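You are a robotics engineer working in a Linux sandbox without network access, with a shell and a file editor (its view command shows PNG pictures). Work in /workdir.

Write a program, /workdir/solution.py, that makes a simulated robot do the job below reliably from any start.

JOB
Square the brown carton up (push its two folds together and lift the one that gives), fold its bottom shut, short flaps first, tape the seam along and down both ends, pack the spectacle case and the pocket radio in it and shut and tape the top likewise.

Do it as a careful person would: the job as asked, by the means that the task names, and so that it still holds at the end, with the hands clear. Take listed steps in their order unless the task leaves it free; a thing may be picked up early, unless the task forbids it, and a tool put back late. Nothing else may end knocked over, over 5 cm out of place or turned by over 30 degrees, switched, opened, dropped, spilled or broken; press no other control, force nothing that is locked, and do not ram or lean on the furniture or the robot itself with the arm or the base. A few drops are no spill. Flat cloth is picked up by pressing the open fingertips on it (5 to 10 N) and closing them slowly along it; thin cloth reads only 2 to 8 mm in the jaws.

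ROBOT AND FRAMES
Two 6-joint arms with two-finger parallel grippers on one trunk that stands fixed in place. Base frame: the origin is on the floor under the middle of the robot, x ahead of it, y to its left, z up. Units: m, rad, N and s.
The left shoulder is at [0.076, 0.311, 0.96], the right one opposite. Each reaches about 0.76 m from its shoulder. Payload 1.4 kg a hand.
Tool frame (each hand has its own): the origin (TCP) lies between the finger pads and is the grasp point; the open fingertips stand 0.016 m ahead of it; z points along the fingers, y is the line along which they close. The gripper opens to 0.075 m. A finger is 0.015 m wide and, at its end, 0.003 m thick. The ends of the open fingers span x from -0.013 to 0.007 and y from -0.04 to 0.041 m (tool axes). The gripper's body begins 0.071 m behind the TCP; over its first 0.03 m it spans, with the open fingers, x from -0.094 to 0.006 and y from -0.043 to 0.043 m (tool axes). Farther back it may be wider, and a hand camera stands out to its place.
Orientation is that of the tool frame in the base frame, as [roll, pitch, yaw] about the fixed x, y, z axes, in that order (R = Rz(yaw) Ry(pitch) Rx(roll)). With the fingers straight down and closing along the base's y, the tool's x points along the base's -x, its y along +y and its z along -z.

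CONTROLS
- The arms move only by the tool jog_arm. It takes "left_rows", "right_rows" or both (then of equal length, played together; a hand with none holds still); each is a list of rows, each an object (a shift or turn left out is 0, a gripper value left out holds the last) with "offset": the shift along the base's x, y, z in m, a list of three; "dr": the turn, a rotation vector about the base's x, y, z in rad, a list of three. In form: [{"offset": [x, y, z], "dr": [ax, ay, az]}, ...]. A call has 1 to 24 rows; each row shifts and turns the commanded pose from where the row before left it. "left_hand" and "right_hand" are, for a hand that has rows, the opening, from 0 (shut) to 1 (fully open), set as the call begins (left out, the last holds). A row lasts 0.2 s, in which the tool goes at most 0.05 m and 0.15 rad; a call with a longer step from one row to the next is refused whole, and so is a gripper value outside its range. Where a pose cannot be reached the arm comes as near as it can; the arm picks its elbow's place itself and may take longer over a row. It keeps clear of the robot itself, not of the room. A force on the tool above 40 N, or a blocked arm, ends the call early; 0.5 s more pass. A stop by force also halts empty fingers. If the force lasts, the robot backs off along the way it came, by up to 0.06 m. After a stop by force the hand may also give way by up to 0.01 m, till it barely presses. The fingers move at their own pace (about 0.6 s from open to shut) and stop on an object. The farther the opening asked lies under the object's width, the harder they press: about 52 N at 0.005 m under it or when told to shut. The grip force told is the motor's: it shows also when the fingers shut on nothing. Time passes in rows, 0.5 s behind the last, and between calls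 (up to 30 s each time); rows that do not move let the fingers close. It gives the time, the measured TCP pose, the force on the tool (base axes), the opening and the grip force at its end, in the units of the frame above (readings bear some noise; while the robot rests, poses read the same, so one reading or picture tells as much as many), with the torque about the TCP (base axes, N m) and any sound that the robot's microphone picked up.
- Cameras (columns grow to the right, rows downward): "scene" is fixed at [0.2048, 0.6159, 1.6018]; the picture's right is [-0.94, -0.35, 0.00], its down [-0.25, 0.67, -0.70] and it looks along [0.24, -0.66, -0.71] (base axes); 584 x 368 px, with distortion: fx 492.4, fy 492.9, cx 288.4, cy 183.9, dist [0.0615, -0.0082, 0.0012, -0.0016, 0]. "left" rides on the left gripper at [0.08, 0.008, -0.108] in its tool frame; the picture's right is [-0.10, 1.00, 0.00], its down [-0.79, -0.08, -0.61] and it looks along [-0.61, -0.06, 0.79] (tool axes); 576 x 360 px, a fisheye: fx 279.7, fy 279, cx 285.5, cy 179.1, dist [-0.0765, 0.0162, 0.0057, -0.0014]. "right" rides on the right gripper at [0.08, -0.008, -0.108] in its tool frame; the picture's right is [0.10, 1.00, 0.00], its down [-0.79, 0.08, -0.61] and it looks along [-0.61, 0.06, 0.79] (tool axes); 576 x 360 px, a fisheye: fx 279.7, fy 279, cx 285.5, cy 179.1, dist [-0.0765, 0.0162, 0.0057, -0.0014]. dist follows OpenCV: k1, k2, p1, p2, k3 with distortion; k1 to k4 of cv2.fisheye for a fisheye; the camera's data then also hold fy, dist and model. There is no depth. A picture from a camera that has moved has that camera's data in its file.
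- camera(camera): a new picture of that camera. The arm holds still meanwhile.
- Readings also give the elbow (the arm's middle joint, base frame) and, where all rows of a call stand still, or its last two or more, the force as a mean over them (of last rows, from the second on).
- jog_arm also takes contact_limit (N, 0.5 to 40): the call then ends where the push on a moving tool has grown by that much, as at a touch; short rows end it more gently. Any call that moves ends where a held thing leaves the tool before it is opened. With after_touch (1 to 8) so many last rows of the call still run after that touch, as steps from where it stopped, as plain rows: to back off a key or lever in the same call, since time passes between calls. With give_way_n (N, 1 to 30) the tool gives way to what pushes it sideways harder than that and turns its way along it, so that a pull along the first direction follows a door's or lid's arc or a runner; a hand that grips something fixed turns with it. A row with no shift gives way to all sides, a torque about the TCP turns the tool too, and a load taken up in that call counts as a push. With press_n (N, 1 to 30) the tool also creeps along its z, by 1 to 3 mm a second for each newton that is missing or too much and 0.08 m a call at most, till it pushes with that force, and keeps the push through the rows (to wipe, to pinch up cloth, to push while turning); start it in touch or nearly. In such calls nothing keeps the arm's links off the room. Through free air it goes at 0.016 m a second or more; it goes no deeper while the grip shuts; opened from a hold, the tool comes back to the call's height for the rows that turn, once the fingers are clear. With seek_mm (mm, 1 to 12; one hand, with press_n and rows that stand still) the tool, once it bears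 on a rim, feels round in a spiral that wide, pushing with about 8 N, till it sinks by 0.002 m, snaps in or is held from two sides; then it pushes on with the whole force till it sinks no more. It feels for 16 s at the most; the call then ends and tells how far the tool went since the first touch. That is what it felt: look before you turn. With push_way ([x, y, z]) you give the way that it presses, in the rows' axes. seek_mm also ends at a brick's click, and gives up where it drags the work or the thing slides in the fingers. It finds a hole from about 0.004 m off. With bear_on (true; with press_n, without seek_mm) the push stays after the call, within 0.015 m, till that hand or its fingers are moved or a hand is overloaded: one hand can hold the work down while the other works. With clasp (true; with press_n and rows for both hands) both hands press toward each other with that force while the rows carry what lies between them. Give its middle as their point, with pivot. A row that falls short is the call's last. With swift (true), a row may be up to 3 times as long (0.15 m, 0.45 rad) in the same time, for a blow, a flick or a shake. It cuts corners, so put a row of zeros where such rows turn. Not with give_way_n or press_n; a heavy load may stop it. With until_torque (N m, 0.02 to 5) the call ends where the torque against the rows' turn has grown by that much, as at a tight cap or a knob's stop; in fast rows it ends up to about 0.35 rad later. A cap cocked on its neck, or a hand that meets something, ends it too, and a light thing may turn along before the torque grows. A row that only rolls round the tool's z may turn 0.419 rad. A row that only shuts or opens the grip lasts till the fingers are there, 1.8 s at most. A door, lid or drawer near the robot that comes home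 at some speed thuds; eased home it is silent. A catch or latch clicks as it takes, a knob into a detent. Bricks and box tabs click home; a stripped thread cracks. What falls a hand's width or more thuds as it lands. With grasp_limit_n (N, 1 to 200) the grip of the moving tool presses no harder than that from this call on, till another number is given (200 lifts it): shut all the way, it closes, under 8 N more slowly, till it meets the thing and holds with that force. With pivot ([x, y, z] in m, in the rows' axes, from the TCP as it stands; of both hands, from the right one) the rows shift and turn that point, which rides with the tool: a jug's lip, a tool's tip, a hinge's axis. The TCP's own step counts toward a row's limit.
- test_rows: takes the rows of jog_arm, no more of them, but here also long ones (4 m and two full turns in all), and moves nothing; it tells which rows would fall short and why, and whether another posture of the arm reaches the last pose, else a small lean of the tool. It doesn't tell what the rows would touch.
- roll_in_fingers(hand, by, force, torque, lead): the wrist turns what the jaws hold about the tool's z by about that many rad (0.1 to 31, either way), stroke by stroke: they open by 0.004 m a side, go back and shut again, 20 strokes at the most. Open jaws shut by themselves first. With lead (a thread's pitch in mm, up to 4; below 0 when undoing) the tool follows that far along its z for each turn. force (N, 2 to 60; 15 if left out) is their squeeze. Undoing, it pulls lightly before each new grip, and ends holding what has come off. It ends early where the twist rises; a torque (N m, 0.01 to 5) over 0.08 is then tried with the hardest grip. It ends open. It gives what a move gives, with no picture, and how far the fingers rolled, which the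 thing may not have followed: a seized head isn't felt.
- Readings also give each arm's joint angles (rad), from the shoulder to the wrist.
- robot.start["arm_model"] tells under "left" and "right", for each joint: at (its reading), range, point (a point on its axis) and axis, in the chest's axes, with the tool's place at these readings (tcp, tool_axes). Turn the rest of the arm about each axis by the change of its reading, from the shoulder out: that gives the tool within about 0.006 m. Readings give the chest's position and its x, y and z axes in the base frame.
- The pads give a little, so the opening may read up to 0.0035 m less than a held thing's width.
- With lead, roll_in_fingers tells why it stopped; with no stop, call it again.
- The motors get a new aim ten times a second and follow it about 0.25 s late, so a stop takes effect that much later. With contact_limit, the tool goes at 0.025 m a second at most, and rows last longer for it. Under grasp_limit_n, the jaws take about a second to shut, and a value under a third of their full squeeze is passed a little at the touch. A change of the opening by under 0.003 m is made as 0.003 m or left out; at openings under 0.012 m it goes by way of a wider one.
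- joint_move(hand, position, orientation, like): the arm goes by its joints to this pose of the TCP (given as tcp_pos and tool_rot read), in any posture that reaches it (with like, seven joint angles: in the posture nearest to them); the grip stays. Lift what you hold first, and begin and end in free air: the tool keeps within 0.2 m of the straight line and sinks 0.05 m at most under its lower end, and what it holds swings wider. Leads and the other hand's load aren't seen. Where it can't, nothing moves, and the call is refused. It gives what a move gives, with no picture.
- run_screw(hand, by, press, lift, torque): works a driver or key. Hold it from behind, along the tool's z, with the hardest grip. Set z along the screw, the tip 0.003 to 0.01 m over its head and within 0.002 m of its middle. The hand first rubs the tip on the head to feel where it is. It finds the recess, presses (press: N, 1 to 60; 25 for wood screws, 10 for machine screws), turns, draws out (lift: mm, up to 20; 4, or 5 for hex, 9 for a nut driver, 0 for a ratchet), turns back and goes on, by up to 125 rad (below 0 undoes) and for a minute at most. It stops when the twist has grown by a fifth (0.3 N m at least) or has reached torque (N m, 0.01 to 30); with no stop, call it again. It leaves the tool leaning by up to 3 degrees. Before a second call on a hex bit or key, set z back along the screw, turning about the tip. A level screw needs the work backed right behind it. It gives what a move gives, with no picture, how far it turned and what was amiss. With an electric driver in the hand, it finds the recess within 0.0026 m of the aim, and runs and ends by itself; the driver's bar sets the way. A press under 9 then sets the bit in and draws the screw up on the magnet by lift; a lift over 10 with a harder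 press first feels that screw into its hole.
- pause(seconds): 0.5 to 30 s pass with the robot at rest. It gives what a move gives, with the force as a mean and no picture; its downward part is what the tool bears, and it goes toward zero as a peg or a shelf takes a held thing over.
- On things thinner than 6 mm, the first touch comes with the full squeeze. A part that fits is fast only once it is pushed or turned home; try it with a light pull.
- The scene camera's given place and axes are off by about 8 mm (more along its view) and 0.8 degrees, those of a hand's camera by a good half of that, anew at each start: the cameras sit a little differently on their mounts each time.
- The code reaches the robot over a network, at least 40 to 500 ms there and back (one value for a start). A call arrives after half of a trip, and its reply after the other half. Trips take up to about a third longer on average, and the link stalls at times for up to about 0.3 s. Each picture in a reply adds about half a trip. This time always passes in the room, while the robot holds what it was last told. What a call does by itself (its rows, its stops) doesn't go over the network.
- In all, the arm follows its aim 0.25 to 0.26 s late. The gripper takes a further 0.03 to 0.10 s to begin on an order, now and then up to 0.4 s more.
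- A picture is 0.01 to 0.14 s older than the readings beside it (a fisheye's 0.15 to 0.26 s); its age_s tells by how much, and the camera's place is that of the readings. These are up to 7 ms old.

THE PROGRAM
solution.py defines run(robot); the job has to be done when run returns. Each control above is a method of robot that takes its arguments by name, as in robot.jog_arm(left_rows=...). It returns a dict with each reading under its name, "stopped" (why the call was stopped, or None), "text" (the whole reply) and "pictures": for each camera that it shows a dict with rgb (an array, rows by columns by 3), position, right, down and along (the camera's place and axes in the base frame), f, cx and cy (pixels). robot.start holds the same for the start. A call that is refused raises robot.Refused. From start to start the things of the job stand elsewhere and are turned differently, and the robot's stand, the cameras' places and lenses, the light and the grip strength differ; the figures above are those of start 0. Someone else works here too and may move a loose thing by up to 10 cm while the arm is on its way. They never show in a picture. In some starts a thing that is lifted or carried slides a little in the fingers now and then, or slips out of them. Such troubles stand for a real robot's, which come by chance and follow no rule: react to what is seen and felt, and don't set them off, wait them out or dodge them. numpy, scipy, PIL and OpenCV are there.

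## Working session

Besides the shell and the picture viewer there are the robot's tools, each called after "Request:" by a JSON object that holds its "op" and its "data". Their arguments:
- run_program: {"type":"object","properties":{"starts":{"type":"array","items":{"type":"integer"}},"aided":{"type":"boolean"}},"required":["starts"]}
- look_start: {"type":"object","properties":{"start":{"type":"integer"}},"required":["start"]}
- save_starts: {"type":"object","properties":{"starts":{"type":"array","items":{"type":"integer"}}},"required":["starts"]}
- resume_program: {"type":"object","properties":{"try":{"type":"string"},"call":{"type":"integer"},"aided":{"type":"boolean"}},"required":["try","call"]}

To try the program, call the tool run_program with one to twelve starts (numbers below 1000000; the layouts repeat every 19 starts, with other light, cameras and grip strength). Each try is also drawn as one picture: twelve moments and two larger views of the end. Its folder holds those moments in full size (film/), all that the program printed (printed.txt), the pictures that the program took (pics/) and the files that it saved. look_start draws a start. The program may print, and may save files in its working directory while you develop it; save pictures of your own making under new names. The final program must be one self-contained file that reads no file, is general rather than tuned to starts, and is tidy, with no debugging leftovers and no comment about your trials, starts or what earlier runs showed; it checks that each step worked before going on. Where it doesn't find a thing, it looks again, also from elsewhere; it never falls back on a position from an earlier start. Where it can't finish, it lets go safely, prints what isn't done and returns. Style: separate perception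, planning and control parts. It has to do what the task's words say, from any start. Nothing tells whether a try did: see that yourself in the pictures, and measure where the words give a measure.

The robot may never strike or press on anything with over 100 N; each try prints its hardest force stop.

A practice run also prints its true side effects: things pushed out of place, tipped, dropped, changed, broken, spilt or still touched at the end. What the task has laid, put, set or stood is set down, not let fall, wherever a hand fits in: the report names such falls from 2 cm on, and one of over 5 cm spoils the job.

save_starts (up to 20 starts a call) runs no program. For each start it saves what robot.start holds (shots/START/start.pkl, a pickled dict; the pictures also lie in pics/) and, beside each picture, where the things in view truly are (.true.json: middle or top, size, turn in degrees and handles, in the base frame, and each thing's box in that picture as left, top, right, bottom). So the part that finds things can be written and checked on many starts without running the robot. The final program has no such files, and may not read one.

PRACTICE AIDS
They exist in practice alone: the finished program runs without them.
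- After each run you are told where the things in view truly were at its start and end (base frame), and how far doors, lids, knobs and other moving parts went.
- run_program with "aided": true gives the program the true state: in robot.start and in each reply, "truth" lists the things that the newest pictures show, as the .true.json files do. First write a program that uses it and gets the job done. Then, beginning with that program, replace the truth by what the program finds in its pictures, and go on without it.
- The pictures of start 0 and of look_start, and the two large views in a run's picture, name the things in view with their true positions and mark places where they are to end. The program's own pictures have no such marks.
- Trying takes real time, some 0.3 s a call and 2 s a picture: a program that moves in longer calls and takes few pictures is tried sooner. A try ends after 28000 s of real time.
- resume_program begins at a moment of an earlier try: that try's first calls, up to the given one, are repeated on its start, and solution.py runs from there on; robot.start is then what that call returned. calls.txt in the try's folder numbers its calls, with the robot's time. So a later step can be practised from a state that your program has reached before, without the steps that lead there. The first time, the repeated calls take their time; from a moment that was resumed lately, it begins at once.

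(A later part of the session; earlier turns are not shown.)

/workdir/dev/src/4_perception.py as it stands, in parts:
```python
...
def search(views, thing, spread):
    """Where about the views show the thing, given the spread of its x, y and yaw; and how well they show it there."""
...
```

Request:
{"op": "run_program", "data": {"starts": [1,3,12,15], "aided": true}}

```text
start 1: the program ran to its end; ended at 524 s after 332 calls; force stops 0; side effects: found tray was pushed out of place; picture: runs/077_start1/film.png
truly, at the start (base frame, m): brown carton middle [0.514, -0.186, 0.737], turned -93.0 degrees; spectacle case middle [0.569, 0.103, 0.757], turned -68.0 degrees; brown carton inside top [0.475, -0.184, 0.813], turned -93.0 degrees; pocket radio middle [0.597, 0.026, 0.77], turned 18.0 degrees; brown carton back bottom flap middle [0.423, -0.331, 0.746], turned to 0.0 degrees (shut 90.0, open 0.0); brown carton front bottom flap middle [0.431, -0.181, 0.737], turned to 0.0 degrees (shut 90.0, open 0.0); brown carton left bottom flap middle [0.436, -0.146, 0.743], turned to 0.0 degrees (shut 90.0, open 0.0); brown carton back wall middle [0.506, -0.335, 0.746], turned to 178.0 degrees (shut 90.0, open 0.0); brown carton left wall middle [0.516, -0.151, 0.743], turned to 2.0 degrees (shut 90.0, open 0.0); brown carton back top flap middle [0.59, -0.34, 0.746], turned to 0.0 degrees (shut 90.0, open 0.0); brown carton front top flap middle [0.598, -0.19, 0.737], turned to 0.0 degrees (shut 90.0, open 0.0); brown carton left top flap middle [0.596, -0.155, 0.743], turned to 0.0 degrees (shut 90.0, open 0.0)
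truly, at the end (base frame, m): brown carton middle [0.59, -0.141, 0.856], turned 4.0 degrees; spectacle case middle [0.562, 0.188, 0.757], turned -64.0 degrees; brown carton inside top [0.584, -0.064, 0.896], turned 4.0 degrees; pocket radio middle [0.595, 0.113, 0.77], turned 22.0 degrees; brown carton left wall middle [0.474, -0.073, 0.856], turned to 88.6 degrees (shut 90.0, open 0.0); brown carton left top flap middle [0.474, -0.073, 0.777], turned to -0.0 degrees (shut 90.0, open 0.0); brown carton left bottom flap middle [0.512, -0.071, 0.894], turned to 96.5 degrees (shut 90.0, open 0.0); brown carton back wall middle [0.581, 0.013, 0.856], turned to 91.4 degrees (shut 90.0, open 0.0); brown carton back bottom flap middle [0.584, -0.025, 0.902], turned to 90.6 degrees (shut 90.0, open 0.0); brown carton front bottom flap middle [0.587, -0.103, 0.902], turned to 90.5 degrees (shut 90.0, open 0.0); brown carton back top flap middle [0.581, 0.012, 0.773], turned to 1.3 degrees (shut 90.0, open 0.0); brown carton front top flap middle [0.59, -0.14, 0.773], turned to 0.8 degrees (shut 90.0, open 0.0); lost property tray middle [0.58, 0.153, 0.742], turned -66.0 degrees; red tape gun middle [0.494, -0.554, 0.764], turned 35.0 degrees
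truly, parts that move: brown carton back bottom flap turns from 90 (shut) to 0 (open) degrees: 0 at the start, -8.8 to 90.6 on the way, 90.6 at the end; brown carton front bottom flap turns from 90 (shut) to 0 (open) degrees: 0 at the start, -1.5 to 90.6 on the way, 90.5 at the end; brown carton left bottom flap turns from 90 (shut) to 0 (open) degrees: 0 at the start, 0 to 160.2 on the way, 96.5 at the end; brown carton back wall turns from 90 (shut) to 0 (open) degrees: 178 at the start, 45 to 178 on the way, 91.4 at the end; brown carton left wall turns from 90 (shut) to 0 (open) degrees: 2 at the start, 2 to 135 on the way, 88.6 at the end; brown carton back top flap turns from 90 (shut) to 0 (open) degrees: 0 at the start, -0.9 to 2 on the way, 1.3 at the end; brown carton front top flap turns from 90 (shut) to 0 (open) degrees: 0 at the start, -2.1 to 1.4 on the way, 0.8 at the end; brown carton left top flap turns from 90 (shut) to 0 (open) degrees: 0 at the start, 0 to 0 on the way, -0 at the end
#0 finding the    #6 survey True cart ERR 3 -6 z0.742 y-0.2 t0 c=2 tape ERR 3 -7 z0.764 y-0.2 t0  pock ERR 6 -5 z0.770 y-0.9 t0  spec ERR 5 -4 z0.757 y0.0 t0  tray ERR 7 1 z0.742 y1.1 t0 
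#6 making room rim 0.0023 [-3 -2 -3]
#34 squaring the #75 standing it  #98 folding the  #212 laying the t #236 taping the b load 0.659 [-8 -1 -11] (1.89 0.154 0.15)
taped TTTTTTTTTTT
#316 turning the  #316 TROUBLE ['turn_over', 'move_carton', 'shift', 'clasp', 'approach', 'go', 'travel']
Trouble: the right hand finds no way to [ 0.74 -0.05  0.84].
#324 TROUBLE ['turn_over', 'move_carton', 'shift', 'clasp', 'approach', 'go', 'travel']
Trouble: the right hand finds no way to [ 0.74 -0.05  0.84].
#332 TROUBLE ['turn_over', 'move_carton', 'shift', 'clasp', 'approach', 'go', 'travel']
end #332 t=524 cpu=34

start 3: the program ran to its end; ended at 811 s after 525 calls; force stops 0; side effects: found tray was pushed out of place; picture: runs/077_start3/film.png
truly, at the start (base frame, m): brown carton middle [0.481, -0.267, 0.737], turned -79.0 degrees; spectacle case middle [0.421, 0.017, 0.757], turned -173.0 degrees; brown carton inside top [0.442, -0.275, 0.813], turned -79.0 degrees; pocket radio middle [0.339, 0.009, 0.77], turned -87.0 degrees; brown carton left bottom flap middle [0.395, -0.248, 0.743], turned to 0.0 degrees (shut 90.0, open 0.0); brown carton front bottom flap middle [0.399, -0.284, 0.737], turned to 0.0 degrees (shut 90.0, open 0.0); brown carton left wall middle [0.474, -0.233, 0.743], turned to 2.0 degrees (shut 90.0, open 0.0); brown carton back bottom flap middle [0.428, -0.43, 0.746], turned to 0.0 degrees (shut 90.0, open 0.0); brown carton back wall middle [0.51, -0.414, 0.746], turned to 178.0 degrees (shut 90.0, open 0.0); brown carton left top flap middle [0.552, -0.217, 0.743], turned to 0.0 degrees (shut 90.0, open 0.0); brown carton front top flap middle [0.563, -0.25, 0.737], turned to 0.0 degrees (shut 90.0, open 0.0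); brown carton back top flap middle [0.593, -0.397, 0.746], turned to 0.0 degrees (shut 90.0, open 0.0); lost property tray middle [0.381, 0.013, 0.742], turned -175.0 degrees; carton leaflet middle [0.714, -0.231, 0.868], turned -84.0 degrees
truly, at the end (base frame, m): brown carton middle [0.458, -0.079, 0.782], turned -55.0 degrees; spectacle case middle [0.431, -0.132, 0.76], turned -143.0 degrees; brown carton inside top [0.395, -0.123, 0.743], turned -55.0 degrees; pocket radio middle [0.32, 0.167, 0.77], turned -77.0 degrees; brown carton front top flap middle [0.458, -0.079, 0.866], turned to -0.3 degrees (shut 90.0, open 0.0); brown carton back top flap middle [0.337, -0.173, 0.866], turned to 1.1 degrees (shut 90.0, open 0.0); brown carton right top flap middle [0.462, -0.218, 0.862], turned to -0.1 degrees (shut 90.0, open 0.0); brown carton left top flap middle [0.333, -0.035, 0.862], turned to 1.2 degrees (shut 90.0, open 0.0); brown carton back wall middle [0.336, -0.173, 0.782], turned to 92.6 degrees (shut 90.0, open 0.0); brown carton right wall middle [0.461, -0.218, 0.782], turned to 87.4 degrees (shut 90.0, open 0.0); brown carton front bottom flap middle [0.427, -0.101, 0.737], turned to 90.3 degrees (shut 90.0, open 0.0); brown carton left wall middle [0.332, -0.035, 0.782], turned to 87.4 degrees (shut 90.0, open 0.0); brown carton right bottom flap middle [0.438, -0.187, 0.741], turned to 90.0 degrees (shut 90.0, open 0.0); brown carton back bottom flap middle [0.367, -0.151, 0.737], turned to 90.1 degrees (shut 90.0, open 0.0); brown carton left bottom flap middle [0.356, -0.065, 0.741], turned to 90.0 degrees (shut 90.0, open 0.0); carton leaflet middle [0.714, -0.231, 0.868], turned -84.0 degrees
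truly, parts that move: brown carton left bottom flap turns from 90 (shut) to 0 (open) degrees: 0 at the start, 0 to 160.8 on the way, 90 at the end; brown carton front bottom flap turns from 90 (shut) to 0 (open) degrees: 0 at the start, -1.6 to 90.5 on the way, 90.3 at the end; brown carton left wall turns from 90 (shut) to 0 (open) degrees: 2 at the start, 2 to 135 on the way, 87.4 at the end; brown carton back bottom flap turns from 90 (shut) to 0 (open) degrees: 0 at the start, -7.7 to 90.2 on the way, 90.1 at the end; brown carton back wall turns from 90 (shut) to 0 (open) degrees: 178 at the start, 45 to 178 on the way, 92.6 at the end; brown carton left top flap turns from 90 (shut) to 0 (open) degrees: 0 at the start, 0 to 5.2 on the way, 1.2 at the end; brown carton front top flap turns from 90 (shut) to 0 (open) degrees: 0 at the start, -6.6 to 4.2 on the way, -0.3 at the end; brown carton back top flap turns from 90 (shut) to 0 (open) degrees: 0 at the start, -1 to 1.5 on the way, 1.1 at the end
#0 finding the    #6 survey True cart ERR 3 -6 z0.742 y0.1 t0 c=2 tape ERR 3 -11 z0.764 y0.8 t0  pock ERR 6 -3 z0.770 y0.9 t0  spec ERR 5 -3 z0.757 y-0.4 t0  tray ERR 5 -3 z0.742 y1.6 t0 
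#6 making room rim 0.0025 [-2 1 0]
#37 squaring the #114 standing it  #139 folding the  #253 laying the t #275 taping the b load 0.675 [-8 3 -2] (-0.292 -0.122 -1.36)
taped TTTTTTTTTT.
taped TTTTTTTTTTT
#362 turning the  #410 standing it  #437 packing the    #449 STOP stopped in row 4 (left hand): the held thing left the tool; the commanded pose is now the measured one []
#449 TROUBLE ['pack', 'stand_in_carton', 'approach', 'go', 'travel']
Trouble: stopped in row 4 (left hand): the held thing left the tool; the commanded pose is now the measured one.
  #484 look NO 0.84/10.4 spec(0.419 0.134 -51.2) ERR 13 -13 z0.763 y-4.2 t5 
  #489 look NO 0.88/10.1 spec(0.419 0.134 -51.2) ERR 13 -13 z0.763 y-4.2 t5 
  #500 look NO 0.82/10.9 spec(0.417 0.143 -49.4) ERR 11 -4 z0.763 y-2.4 t5 
#525 FAIL PicklingError("Can't pickle <class '<run_path>.Packing'>: import of module '<run_path>' failed") ['note:2709', 'note:2679']
end #525 t=810 cpu=50

start 12: the program ran to its end; ended at 864 s after 444 calls; force stops 0; side effects: found tray was pushed out of place; picture: runs/077_start12/film.png
truly, at the start (base frame, m): brown carton middle [0.532, -0.202, 0.737], turned -92.0 degrees; spectacle case middle [0.5, 0.057, 0.757], turned 117.0 degrees; brown carton inside top [0.492, -0.2, 0.813], turned -92.0 degrees; pocket radio middle [0.465, 0.131, 0.77], turned -157.0 degrees; brown carton front bottom flap middle [0.448, -0.198, 0.737], turned to 0.0 degrees (shut 90.0, open 0.0); brown carton back bottom flap middle [0.442, -0.348, 0.746], turned to 0.0 degrees (shut 90.0, open 0.0); brown carton left bottom flap middle [0.454, -0.163, 0.743], turned to 0.0 degrees (shut 90.0, open 0.0); brown carton back wall middle [0.526, -0.351, 0.746], turned to 178.0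 degrees (shut 90.0, open 0.0); brown carton left wall middle [0.533, -0.167, 0.743], turned to 2.0 degrees (shut 90.0, open 0.0); brown carton left top flap middle [0.613, -0.17, 0.743], turned to 0.0 degrees (shut 90.0, open 0.0); brown carton front top flap middle [0.616, -0.205, 0.737], turned to 0.0 degrees (shut 90.0, open 0.0); brown carton back top flap middle [0.61, -0.355, 0.746], turned to 0.0 degrees (shut 90.0, open 0.0); lost property tray middle [0.483, 0.093, 0.742], turned 115.0 degrees
truly, at the end (base frame, m): brown carton middle [0.471, -0.085, 0.782], turned -55.0 degrees; spectacle case middle [0.441, -0.138, 0.761], turned 36.0 degrees; brown carton inside top [0.408, -0.129, 0.743], turned -55.0 degrees; pocket radio middle [0.464, 0.203, 0.77], turned -170.0 degrees; brown carton front top flap middle [0.471, -0.085, 0.866], turned to -1.2 degrees (shut 90.0, open 0.0); brown carton back top flap middle [0.349, -0.179, 0.866], turned to 1.0 degrees (shut 90.0, open 0.0); brown carton right top flap middle [0.474, -0.223, 0.862], turned to -0.0 degrees (shut 90.0, open 0.0); brown carton left top flap middle [0.345, -0.041, 0.862], turned to 0.0 degrees (shut 90.0, open 0.0); brown carton back wall middle [0.349, -0.179, 0.782], turned to 92.6 degrees (shut 90.0, open 0.0); brown carton right wall middle [0.474, -0.224, 0.782], turned to 87.4 degrees (shut 90.0, open 0.0); brown carton left wall middle [0.345, -0.041, 0.782], turned to 87.4 degrees (shut 90.0, open 0.0); brown carton front bottom flap middle [0.439, -0.107, 0.737], turned to 90.3 degrees (shut 90.0, open 0.0); brown carton right bottom flap middle [0.451, -0.193, 0.741], turned to 90.1 degrees (shut 90.0, open 0.0); brown carton back bottom flap middle [0.38, -0.157, 0.737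], turned to 90.4 degrees (shut 90.0, open 0.0); brown carton left bottom flap middle [0.368, -0.071, 0.741], turned to 90.2 degrees (shut 90.0, open 0.0); lost property tray middle [0.476, 0.162, 0.742], turned 102.0 degrees
truly, parts that move: brown carton front bottom flap turns from 90 (shut) to 0 (open) degrees: 0 at the start, -0.8 to 90.5 on the way, 90.3 at the end; brown carton back bottom flap turns from 90 (shut) to 0 (open) degrees: 0 at the start, -9.3 to 90.5 on the way, 90.4 at the end; brown carton left bottom flap turns from 90 (shut) to 0 (open) degrees: 0 at the start, 0 to 159.5 on the way, 90.2 at the end; brown carton back wall turns from 90 (shut) to 0 (open) degrees: 178 at the start, 45 to 178 on the way, 92.6 at the end; brown carton left wall turns from 90 (shut) to 0 (open) degrees: 2 at the start, 2 to 135 on the way, 87.4 at the end; brown carton left top flap turns from 90 (shut) to 0 (open) degrees: 0 at the start, 0 to 0 on the way, 0 at the end; brown carton front top flap turns from 90 (shut) to 0 (open) degrees: 0 at the start, -7 to 1.8 on the way, -1.2 at the end; brown carton back top flap turns from 90 (shut) to 0 (open) degrees: 0 at the start, -0.6 to 4.4 on the way, 1 at the end
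#0 finding the    #6 survey True cart ERR 2 -6 z0.742 y-0.4 t0 c=2 tape ERR 4 -10 z0.764 y0.5 t0  pock ERR 3 -3 z0.770 y0.2 t0  spec ERR 2 -3 z0.757 y-0.1 t0  tray ERR 2 -2 z0.742 y1.9 t0 
#6 making room rim 0.0025 [-6 1 -2]
#33 squaring the #92 standing it  #116 folding the  #232 laying the t #255 taping the b load 0.543 [-10 0 -9] (3.85 -0.419 0.373)
taped TTTTTTTTTTT
#336 turning the  #385 standing it  #410 packing the  #444 FAIL PicklingError("Can't pickle <class '<run_path>.Packing'>: import of module '<run_path>' failed") ['note:2709', 'note:2679']
end #444 t=862 cpu=42

start 15: the program ran to its end; ended at 570 s after 354 calls; force stops 0; side effects: found tray was pushed out of place; picture: runs/077_start15/film.png
truly, at the start (base frame, m): brown carton middle [0.526, -0.253, 0.737], turned -84.0 degrees; spectacle case middle [0.528, 0.08, 0.757], turned -45.0 degrees; brown carton inside top [0.487, -0.257, 0.813], turned -84.0 degrees; pocket radio middle [0.584, 0.021, 0.77], turned 41.0 degrees; brown carton left bottom flap middle [0.443, -0.226, 0.743], turned to 0.0 degrees (shut 90.0, open 0.0); brown carton front bottom flap middle [0.443, -0.261, 0.737], turned to 0.0 degrees (shut 90.0, open 0.0); brown carton back bottom flap middle [0.458, -0.41, 0.746], turned to 0.0 degrees (shut 90.0, open 0.0); brown carton left wall middle [0.522, -0.218, 0.743], turned to 2.0 degrees (shut 90.0, open 0.0); brown carton back wall middle [0.541, -0.402, 0.746], turned to 178.0 degrees (shut 90.0, open 0.0); brown carton left top flap middle [0.602, -0.21, 0.743], turned to 0.0 degrees (shut 90.0, open 0.0); brown carton front top flap middle [0.609, -0.244, 0.737], turned to 0.0 degrees (shut 90.0, open 0.0); brown carton back top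 flap middle [0.624, -0.394, 0.746], turned to 0.0 degrees (shut 90.0, open 0.0)
truly, at the end (base frame, m): brown carton middle [0.569, -0.162, 0.856], turned -3.0 degrees; spectacle case middle [0.53, 0.205, 0.757], turned -52.0 degrees; brown carton inside top [0.572, -0.086, 0.896], turned -3.0 degrees; pocket radio middle [0.578, 0.139, 0.77], turned 34.0 degrees; brown carton left bottom flap middle [0.5, -0.083, 0.895], turned to 95.6 degrees (shut 90.0, open 0.0); brown carton left wall middle [0.462, -0.081, 0.856], turned to 88.8 degrees (shut 90.0, open 0.0); brown carton back bottom flap middle [0.577, -0.047, 0.902], turned to 90.6 degrees (shut 90.0, open 0.0); brown carton front bottom flap middle [0.571, -0.124, 0.902], turned to 90.5 degrees (shut 90.0, open 0.0); brown carton back wall middle [0.579, -0.009, 0.856], turned to 91.2 degrees (shut 90.0, open 0.0); brown carton left top flap middle [0.462, -0.081, 0.777], turned to 0.0 degrees (shut 90.0, open 0.0); brown carton right bottom flap middle [0.648, -0.088, 0.894], turned to 96.9 degrees (shut 90.0, open 0.0); brown carton front top flap middle [0.569, -0.162, 0.773], turned to 0.5 degrees (shut 90.0, open 0.0); brown carton back top flap middle [0.579, -0.009, 0.773], turned to -0.6 degrees (shut 90.0, open 0.0); lost property tray middle [0.556, 0.176, 0.742], turned -54.0 degrees; red tape gun middle [0.482, -0.566, 0.764], turned 35.0 degrees
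truly, parts that move: brown carton left bottom flap turns from 90 (shut) to 0 (open) degrees: 0 at the start, 0 to 159.1 on the way, 95.6 at the end; brown carton front bottom flap turns from 90 (shut) to 0 (open) degrees: 0 at the start, -2.1 to 90.6 on the way, 90.5 at the end; brown carton back bottom flap turns from 90 (shut) to 0 (open) degrees: 0 at the start, -9.2 to 90.6 on the way, 90.6 at the end; brown carton left wall turns from 90 (shut) to 0 (open) degrees: 2 at the start, 2 to 135 on the way, 88.8 at the end; brown carton back wall turns from 90 (shut) to 0 (open) degrees: 178 at the start, 45 to 178 on the way, 91.2 at the end; brown carton left top flap turns from 90 (shut) to 0 (open) degrees: 0 at the start, 0 to 0 on the way, 0 at the end; brown carton front top flap turns from 90 (shut) to 0 (open) degrees: 0 at the start, -2 to 4.7 on the way, 0.5 at the end; brown carton back top flap turns from 90 (shut) to 0 (open) degrees: 0 at the start, -1 to 8.6 on the way, -0.6 at the end
#0 finding the    #6 survey True cart ERR 2 -8 z0.742 y-0.8 t0 c=2 tape ERR 0 -10 z0.764 y-0.1 t0  pock ERR 8 -6 z0.770 y-1.2 t0  spec ERR 7 -4 z0.757 y-0.1 t0  tray ERR 7 -1 z0.742 y1.2 t0 
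#6 making room rim 0.0023 [-1 -3 3]
#35 squaring the #96 standing it  #120 folding the  #236 laying the t #257 taping the b load 0.697 [-3 0 4] (2.91 -0.245 0.414)
taped TTTTTTTTTTT
#340 turning the  #340 TROUBLE ['turn_over', 'move_carton', 'shift', 'clasp', 'approach', 'go', 'travel']
Trouble: the right hand finds no way to [ 0.73 -0.1   0.84].
#347 TROUBLE ['turn_over', 'move_carton', 'shift', 'clasp', 'approach', 'go', 'travel']
Trouble: the right hand finds no way to [ 0.72 -0.1   0.84].
#354 TROUBLE ['turn_over', 'move_carton', 'shift', 'clasp', 'approach', 'go', 'travel']
end #354 t=569 cpu=37
```

```bash
cd /workdir; grep -n "place " runs/077_start1/detail.txt runs/077_start15/detail.txt runs/077_start3/detail.txt runs/077_start12/detail.txt | cut -c1-150; sed -n '/#437 t=/,$p' runs/077_start3/detail.txt | cut -c1-190; sed -n 437,452p runs/077_start3/calls.txt
```

```text
runs/077_start1/detail.txt:6:place tray_place 0.865 (0.58 0.155 24) -1.02
runs/077_start1/detail.txt:18:place folding_place 0.952 (0.436 -0.128 -80) -26.6
runs/077_start1/detail.txt:19:place squaring_place 0.921 (0.474 -0.237 -90.6) 0.873
runs/077_start1/detail.txt:26:place folding_place 0.951 (0.436 -0.133 -80) 0.447
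runs/077_start1/detail.txt:41:place folding_place 0.95 (0.436 -0.125 -80) 0.628
runs/077_start1/detail.txt:87:place taping_place 0.943 (0.477 -0.145 -47) -3.8
runs/077_start1/detail.txt:117:place parking_place 0.882 (0.447 -0.614 37.9) -1.56
runs/077_start1/detail.txt:160:place tipping_place 0.941 (0.459 -0.116 -78) -0.714
runs/077_start1/detail.txt:165:place tipping_place 0.941 (0.459 -0.116 -78) -0.757
runs/077_start1/detail.txt:170:place tipping_place 0.941 (0.459 -0.116 -78) -0.773
runs/077_start15/detail.txt:6:place tray_place 0.82 (0.555 0.169 37.2) -1.52
runs/077_start15/detail.txt:19:place folding_place 0.94 (0.44 -0.133 -80) -26.8
runs/077_start15/detail.txt:20:place squaring_place 0.864 (0.475 -0.241 -90.2) -1.88
runs/077_start15/detail.txt:25:place folding_place 0.94 (0.44 -0.133 -80) -26.8
runs/077_start15/detail.txt:26:place squaring_place 0.959 (0.473 -0.243 -90.8) 0.907
runs/077_start15/detail.txt:33:place folding_place 0.939 (0.44 -0.132 -80) 0.61
runs/077_start15/detail.txt:48:place folding_place 0.937 (0.44 -0.134 -80) 0.816
runs/077_start15/detail.txt:97:place taping_place 0.929 (0.483 -0.141 -45.7) -4.28
runs/077_start15/detail.txt:127:place parking_place 0.867 (0.432 -0.626 35.2) -0.23
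runs/077_start15/detail.txt:170:place tipping_place 0.933 (0.463 -0.119 -78) -0.423
runs/077_start15/detail.txt:175:place tipping_place 0.933 (0.463 -0.119 -78) -0.421
runs/077_start15/detail.txt:180:place tipping_place 0.933 (0.463 -0.119 -78) -0.419
runs/077_start3/detail.txt:6:place tray_place 0.746 (0.364 0.177 -75.7) -3.07
runs/077_start3/detail.txt:21:place folding_place 0.998 (0.42 -0.13 -80.1) -21.5
runs/077_start3/detail.txt:22:place squaring_place 0.859 (0.465 -0.282 -85.9) -1.99
runs/077_start3/detail.txt:27:place folding_place 0.998 (0.42 -0.13 -80.1) -21.5
runs/077_start3/detail.txt:28:place squaring_place 0.922 (0.466 -0.286 -86.2) 0.432
runs/077_start3/detail.txt:33:place folding_place 0.998 (0.42 -0.13 -80.1) -21.5
runs/077_start3/detail.txt:34:place squaring_place 0.933 (0.472 -0.29 -86) 0.915
runs/077_start3/detail.txt:41:place folding_place 0.998 (0.42 -0.13 -80.1) 0.722
runs/077_start3/detail.txt:56:place folding_place 0.998 (0.42 -0.13 -80.1) 0.976
runs/077_start3/detail.txt:102:place taping_place 0.999 (0.44 -0.14 -47.1) -3.78
runs/077_start3/detail.txt:131:place parking_place 0.902 (0.383 -0.671 27.1) -0.898
runs/077_start3/detail.txt:176:place tipping_place 0.997 (0.43 -0.121 -78) 0.321
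runs/077_start3/detail.txt:208:place packing_place 0.975 (0.422 -0.116 -54.8) 0.251
runs/077_start3/detail.txt:225:place packing_place 0.975 (0.422 -0.116 -54.8) 0.965
runs/077_start3/detail.txt:234:place packing_place 0.964 (0.407 -0.128 -54.9) 0.49
runs/077_start12/detail.txt:6:place tray_place 0.871 (0.47 0.17 12.5) -0.38
runs/077_start12/detail.txt:18:place folding_place 0.998 (0.42 -0.13 -80.1) -23.9
runs/077_start12/detail.txt:19:place squaring_place 0.905 (0.48 -0.235 -89.9) 0.379
runs/077_start12/detail.txt:24:place folding_place 0.998 (0.42 -0.13 -80.1) -23.9
runs/077_start12/detail.txt:25:place squaring_place 0.955 (0.481 -0.237 -89.7) 0.907
runs/077_start12/detail.txt:32:place folding_place 0.998 (0.42 -0.13 -80.1) 0.591
runs/077_start12/detail.txt:47:place folding_place 0.998 (0.42 -0.13 -80.1) 0.984
runs/077_start12/detail.txt:93:place taping_place 0.999 (0.44 -0.139 -47) -3.67
runs/077_start12/detail.txt:123:place parking_place 0.867 (0.427 -0.628 34.2) -1.2
runs/077_start12/detail.txt:167:place tipping_place 0.998 (0.43 -0.119 -78) 0.349
runs/077_start12/detail.txt:199:place packing_place 0.967 (0.408 -0.128 -55) 0.269
runs/077_start12/detail.txt:216:place packing_place 0.967 (0.408 -0.128 -55) 0.96
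#437 t=697 packing the spectacle case
packing for (-0.24 -0.45 0.35 -0.63 0.55 -0.82)
packing for (-0.13 -0.15 0.45 -0.59 0.18 -0.45)
place packing_place 0.975 (0.422 -0.116 -54.8) 0.965
packing for (0.48 -0.31 0.45 -0.94 0.18 -1.16)
  #443 look ok 0.89/8.8 spec(0.403 0.192 -74.1) ERR 4 5 z0.757 y-1.1 t0 
gap 0.0525
  #449 STOP stopped in row 4 (left hand): the held thing left the tool; the commanded pose is now the measured one []
#449 TROUBLE ['pack', 'stand_in_carton', 'approach', 'go', 'travel']
  #455 look ok 0.74/4.1 0.74/4.1 C(0.425 -0.115 -54.1 up c90.1 [3, -1, 5, 11]) ERR 6 -3 z0.782 y-0.4 t90 c=87 b:96/96/90/90 t:1/-0/-0/1
packing for (-0.24 -0.45 0.35 -0.63 0.55 -0.82)
packing for (-0.13 -1.06 0.55 -1.36 0.22 -1.98)
place packing_place 0.964 (0.407 -0.128 -54.9) 0.49
attitude left 1.32 [0 0 0]
attitude right 1.32 (-0.188 0.00781 0.105)
  #461 look ok 0.77/4.1 0.77/4.1 C(0.424 -0.113 -54.1 up c90.1 [1, -2, 0, 10]) ERR 5 -1 z0.782 y-0.4 t90 c=87 b:96/96/90/90 t:1/-0/-0/1
clasp 0 0.11 [5 -3 7] [-1 1 2]
clasp 0 0.11 [2 -2 2] [3 0 2]
clasp 1 0.11 [6 3 0] [6 3 2]
clasp 1 0.11 [2 1 -1] [1 0 2]
  #472 look ok 0.85/4.1,0.80/4.7 C(0.404 -0.125 -54.9 up c90.1 [-1, -3, 0, 14]) ERR 5 -1 z0.782 y-0.5 t90 c=87 b:-/95/90/90 t:1/-0/-0/1
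packing for (0.55 -0.87 0.55 -1.2 0.22 -1.98)
  #479 look ok 0.81/8.6 spec(0.419 0.134 -51.2) ERR 13 -13 z0.763 y-4.2 t5 
  #484 look NO 0.84/10.4 spec(0.419 0.134 -51.2) ERR 13 -13 z0.763 y-4.2 t5 
  #489 look NO 0.88/10.1 spec(0.419 0.134 -51.2) ERR 13 -13 z0.763 y-4.2 t5 
  #494 look ok 0.72/5.2 0.72/5.2 spec(0.417 0.143 -49.4) ERR 11 -4 z0.763 y-2.4 t5 
  #500 look NO 0.82/10.9 spec(0.417 0.143 -49.4) ERR 11 -4 z0.763 y-2.4 t5 
gap 0.052
  #510 look ok 0.93/4.5 C(0.404 -0.127 -54.3 up c90.1 [3, 1, 0, 6]) ERR 5 -3 z0.782 y0.2 t90 c=87 b:94/95/90/90 t:1/-0/-0/1
peek packed
peek packed
STEP packing the pocket radio
#525 t=810 packing the pocket radio
437 697.5 s camera
438 700.5 s jog_arm
439 704.3 s jog_arm
440 705.5 s pause
441 705.6 s camera
442 705.9 s camera
443 706.1 s camera
444 707.6 s jog_arm
445 709.6 s jog_arm
446 713.1 s jog_arm
447 714.7 s jog_arm
448 716.0 s jog_arm
449 718.7 s jog_arm
450 720.3 s pause
451 721.2 s jog_arm
452 722.3 s pause
```

View /workdir/runs/077_start3/film.png

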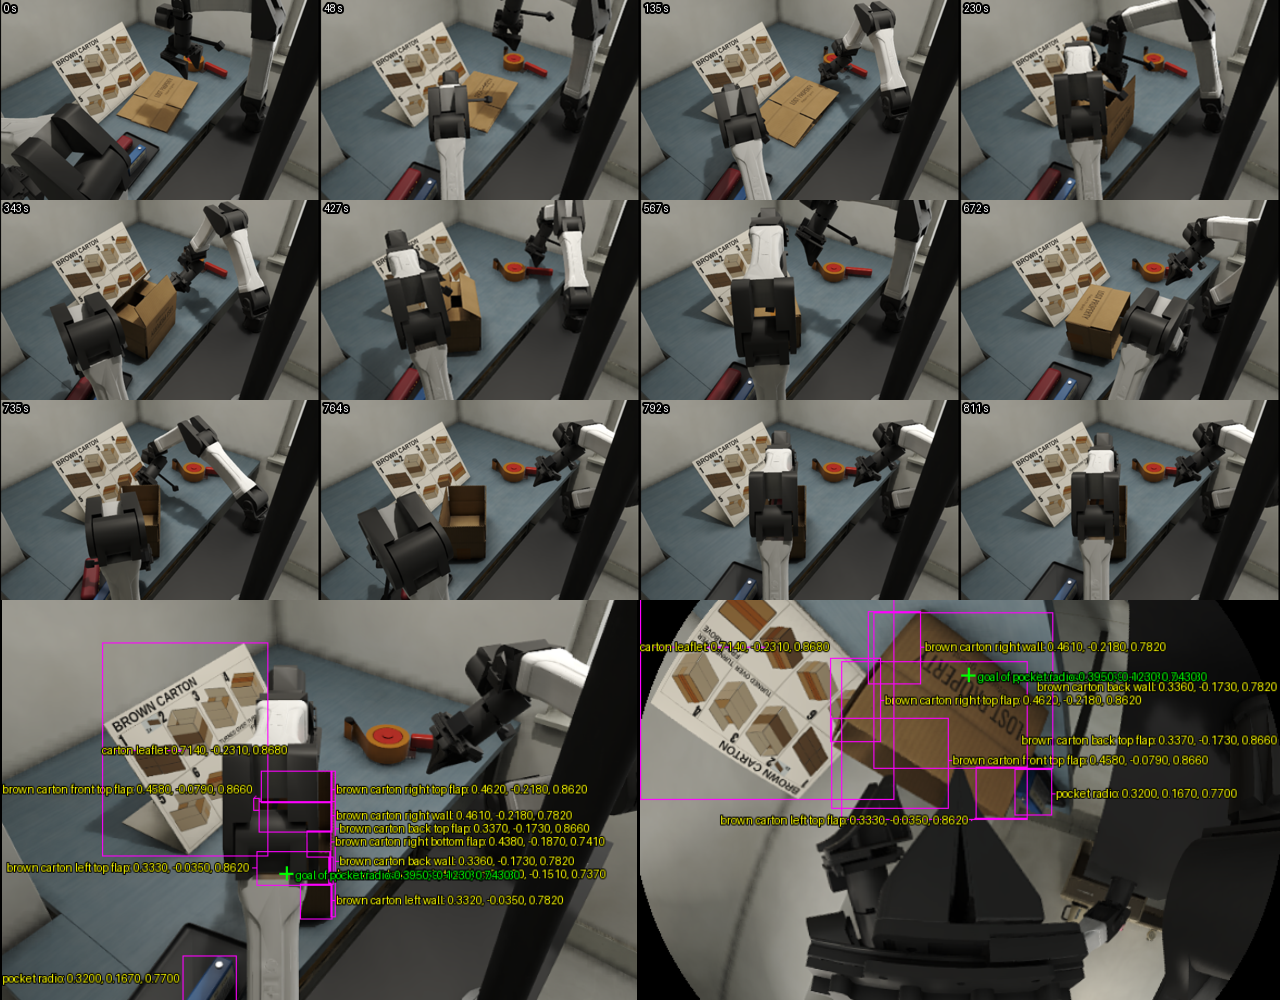

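```bash
cd /workdir; sed -n '86,162p' runs/077_start1/detail.txt | cut -c1-170
```

```text
  #168 look ok 0.93/4.6 C(0.436 -0.137 -79.4 up c87.3 [92, 89, 32, 33]) ERR 6 -1 z0.856 y0.3 t90 c=87 b:97/97/34/34 t:-0/-0/1/-1
place taping_place 0.943 (0.477 -0.145 -47) -3.8
attitude left 1.32 [0 0 0]
attitude right 0.903 (6.04 -7.18 -0.102)
  #175 look ok 0.94/4.3 C(0.434 -0.140 -79.4 up c87.6 [92, 90, 33, 32]) ERR 4 -4 z0.856 y0.3 t90 c=87 b:97/97/34/34 t:-0/-0/1/-1
clasp 0 0.114 [0 -1 2] [2 -2 1]
clasp 0 0.114 [0 -1 1] [2 -1 1]
clasp 0.25 0.113 [5 2 1] [-1 1 2]
clasp 0.5 0.113 [1 1 2] [-1 1 1]
clasp 0.75 0.112 [-3 0 -4] [-2 2 1]
clasp 1 0.113 [0 1 0] [1 1 0]
clasp 1 0.112 [0 0 -2] [0 1 1]
  #189 look ok 0.97/4.4,0.63/4.5 C(0.484 -0.139 -45.8 up c87.3 [91, 90, 33, 30]) ERR 4 -5 z0.856 y0.1 t90 c=87 b:97/97/34/34 t:-0/-0/1/0
attitude left 1.31 (7.73 -4.35 3.86)
attitude right 1.32 [0 0 0]
strokes ((3 -0.003 90 0) (2 0.003 90 0)) (1.31 1.32)
  #196 look ok 0.81/4.4 C(0.484 -0.136 -45.7 up c88.2 [98, 90, 32, 33]) ERR 4 -2 z0.856 y0.2 t90 c=87 b:97/97/34/34 t:-0/-0/1/0
fold 0 -0.651 [-3 0 -3] [-1 0 -3] (2.9 0.5 0.8) (-1.3 -1.5 0.8)
fold 9.69 0.597 [0 1 -5] [-3 -3 -4] (-1.9 3.2 0.5) (-2.4 -1.8 0.9)
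fold 19.4 -1.25 [0 2 -5] [-5 -3 -6] (2.6 1.8 2.6) (-7.2 -1.4 1.2)
fold 29.1 0.33 [2 4 -4] [-7 -3 -4] (5.6 2.6 4.2) (-1 -4.7 6.5)
fold 38.7 2.66 [6 7 0] [-9 -2 -3] (2.6 3.3 5) (-4.6 -4.2 4.7)
fold 48.4 1.64 [0 -1 0] [-1 1 2] (1.9 1 4.6) (-6 -1.6 3.5)
fold 58.1 4.06 [4 2 0] [1 2 4] (3.1 1.3 3.9) (-2.6 -3 5.8)
fold 60.1 2.44 [3 1 -1] [1 2 2] (1.1 0.5 3.3) (-2.9 -2.3 6.1)
peek held
  #212 look ok 0.81/4.5,0.81/4.5 C(0.500 -0.126 -48.0 up c88.3 [96, 88, 51, 51]) ERR 4 -2 z0.856 y0.0 t90 c=89 b:97/97/51/52 t:-0/-0/0/2
STEP laying the tape gun ready
#212 t=324 laying the tape gun ready
  #217 look ok 0.87/5.8 tape(0.524 -0.682 30.2) ERR 7 -5 z0.764 y0.2 t0 
gap 0.0219
place parking_place 0.882 (0.447 -0.614 37.9) -1.56
  #236 look ok 0.87/5.5 tape(0.455 -0.612 37.3) ERR 5 -4 z0.764 y-0.7 t0 
STEP taping the bottom
#236 t=357 taping the bottom
  #242 look ok 0.78/5.5 0.78/5.5 tape(0.453 -0.615 37.2) ERR 3 -8 z0.764 y-0.8 t0 
gap 0.0219
  #259 look ok 0.86/5.0 C(0.498 -0.125 -47.5 up c88.0 [96, 88, 50, 51]) ERR 1 -1 z0.856 y0.2 t90 c=89 b:97/97/51/52 t:-0/-0/0/2
pressing [-6 -1 -1]
roll (0.17 -0.02 80) [3 3 3] [0 0 0] 
roll (0.155 -0.045 80) [0 0 0] [0 0 0] 
roll (0.145 -0.045 80) [2 2 3] [0 0 0] 
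roll (0.135 -0.045 80) [1 1 -1] [0 0 0] 
roll (0.125 -0.045 80 -2) [5 -1 2] [5 0 0] 
roll (0.125 -0.045 80 -3.5) [0 -2 2] [5 0 0] rip
roll (0.125 -0.045 80 -4.5) [-1 -1 2] [4 0 0] 
roll (0.125 -0.035 80 -4.5 1) [0 1 -3] [4 0 0] 
roll (0.125 -0.022 80 -4.5 1) [0 2 -2] [4 0 0] rip
roll (0.125 -0.01 80 -4.5 1) [0 2 0] [4 0 0] 
roll (0.1 0.012 80 -1 -4) [-13 -5 -5] [4 0 -5] rip
roll (0.085 0.012 79 -1 -6) [-2 -1 -1] [4 0 -6] 
roll (0.07 0.012 79 -1 -6) [5 2 0] [4 0 -6] 
steadying 0.602 (-0.0897 0.062 -44.9 65 86.1)
roll (0.06 0.012 70 -1 -7) [-1 1 0] [4 0 -6] rip
roll (0.045 0.012 61 -1 -7) [-1 0 1] [4 0 -5] rip
roll (0.03 0.012 52 -1 -7) [-1 2 0] [4 0 -5] rip
roll (0.005 0.012 45 -1 -7) [-1 -1 1] [4 0 -4] rip
roll (-0.02 0.012 40 -1 -7) [-1 -1 0] [4 0 -3] rip
roll (-0.045 0.012 37 -1 -7) [2 -1 0] [4 0 -3] rip
roll (-0.07 0.012 35 -1 -7) [0 0 0] [4 0 -3] rip
roll (-0.09 0.012 33 -1 -5) [1 0 1] [4 0 -2] rip
roll (-0.105 0.012 31 -1 -5) [0 -1 0] [4 0 -2] rip
roll (-0.127 -0.008 28 1 -1) [4 -3 3] [4 0 -2] 
roll (-0.125 -0.01 28 3 -1) [3 -2 0] [6 0 -2] 
roll (-0.125 -0.02 28 4.5 -1) [19 -14 5] [14 0 -2] 
roll (-0.125 -0.033 28 4.5 -1) [24 -11 6] [22 0 -2] 
roll (-0.125 -0.045 28 4.5 -1) [26 -8 1] [30 0 -2] 
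roll (-0.125 -0.045 36 3.5 -1) [21 -5 -3] [35 2 -2] 
roll (-0.125 -0.045 44 3.5 -1) [21 -4 -3] [35 2 -2] snap
roll (-0.137 -0.045 44) [-3 17 8] [35 2 -2] 
roll (-0.15 0.05 50) [-3 10 2] [35 2 -2] 
  #316 look ok 0.22/5.4,0.19/5.0 0.90/4.7,0.83/4.7 C(0.590 -0.064 3.9 up c88.7 [90, 84, 86, 87]) ERR 5 -0 z0.856 y-0.1 t90 c=89 b:96/97/90/91 t:-0/-0/1/1
STEP turning the carton over
#316 t=498 turning the carton over
place tipping_place 0.941 (0.459 -0.116 -78) -0.714
attitude left 1.3 (-10.4 14.5 -6.62)
attitude right -2.24 (-12.9 -9.21 -10.6)
```

View /workdir/runs/077_start1/film.png

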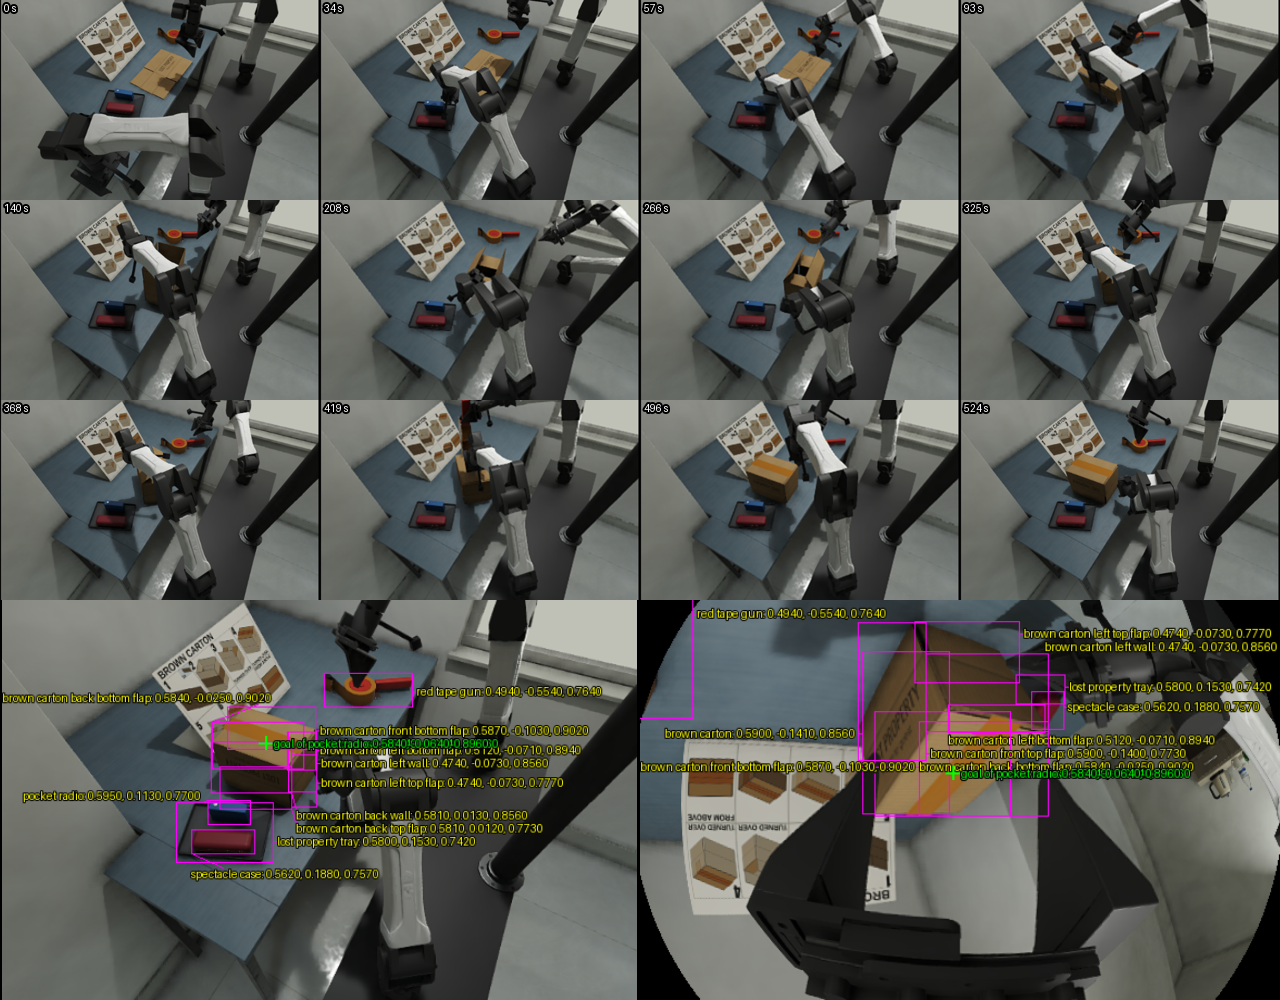

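```bash
cd /workdir; for r in runs/075_* runs/077_*; do echo == $r; python - $r <<'E'
import sys,re
L=open(sys.argv[1]+'/detail.txt').read().split('\n')
for i,l in enumerate(L):
    if l.startswith('steadying'):
        b=[x for x in L[:i] if 'look ok' in x and 'C(' in x][-1]; a=[x for x in L[i:] if 'look ok' in x and 'C(' in x]
        f=[x for x in L[i:i+22] if x.startswith('roll (-0.125')]
        C=lambda x:re.search(r'C\((\S+ \S+ \S+)',x).group(1)
        print(l,'|',C(b),'->',C(a[0]) if a else '', '| felt',' '.join(re.findall(r'\[(\S+) \S+ \S+\] ?\w*$',x)[0] for x in f), 'snap@',[x.split()[3] for x in f if 'snap' in x])
E
done
```

```text
== runs/075_start10
steadying 0.851 (-0.0556 0.0465 -50 56 64.2) | 0.449 -0.125 -44.9 -> 0.459 -0.126 -39.8 | felt 5 12 13 13 13 13 13 snap@ ['52']
== runs/075_start14
steadying 0.827 (-0.0756 0.0485 -49.5 55 66) | 0.454 -0.129 -46.4 -> 0.486 -0.125 -31.2 | felt 4 11 17 24 24 25 23 snap@ ['52']
== runs/075_start15
== runs/075_start17
steadying 0.826 (-0.0773 0.0485 -49.5 54.9 64.6) | 0.450 -0.131 -47.1 -> 0.464 -0.131 -41.1 | felt 0 6 7 7 6 6 6 snap@ ['52']
== runs/077_start1
steadying 0.602 (-0.0897 0.062 -44.9 65 86.1) | 0.498 -0.125 -47.5 -> 0.590 -0.064 3.9 | felt 6 14 22 30 35 35 snap@ ['44']
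== runs/077_start12
steadying 0.854 (-0.0531 0.046 -51 55.7 63.7) | 0.439 -0.138 -45.8 -> 0.453 -0.140 -38.7 | felt 8 16 20 20 20 20 19 snap@ ['52']
== runs/077_start15
steadying 0.746 (-0.0958 0.0622 -43.3 58 69.8) | 0.499 -0.133 -45.7 -> 0.577 -0.087 -3.3 | felt 8 16 24 32 35 35 snap@ ['44']
== runs/077_start3
steadying 0.839 (-0.0656 0.0476 -49.7 55.4 64.3) | 0.448 -0.131 -46.4 -> 0.460 -0.130 -40.8 | felt -6 0 2 3 2 3 2 snap@ ['52']Traceback (most recent call last):
  File "<stdin>", line 8, in <module>
  File "<stdin>", line 8, in <genexpr>
IndexError: list index out of range
Traceback (most recent call last):
  File "<stdin>", line 8, in <module>
  File "<stdin>", line 8, in <genexpr>
IndexError: list index out of range
Traceback (most recent call last):
  File "<stdin>", line 8, in <module>
  File "<stdin>", line 8, in <genexpr>
IndexError: list index out of range
```

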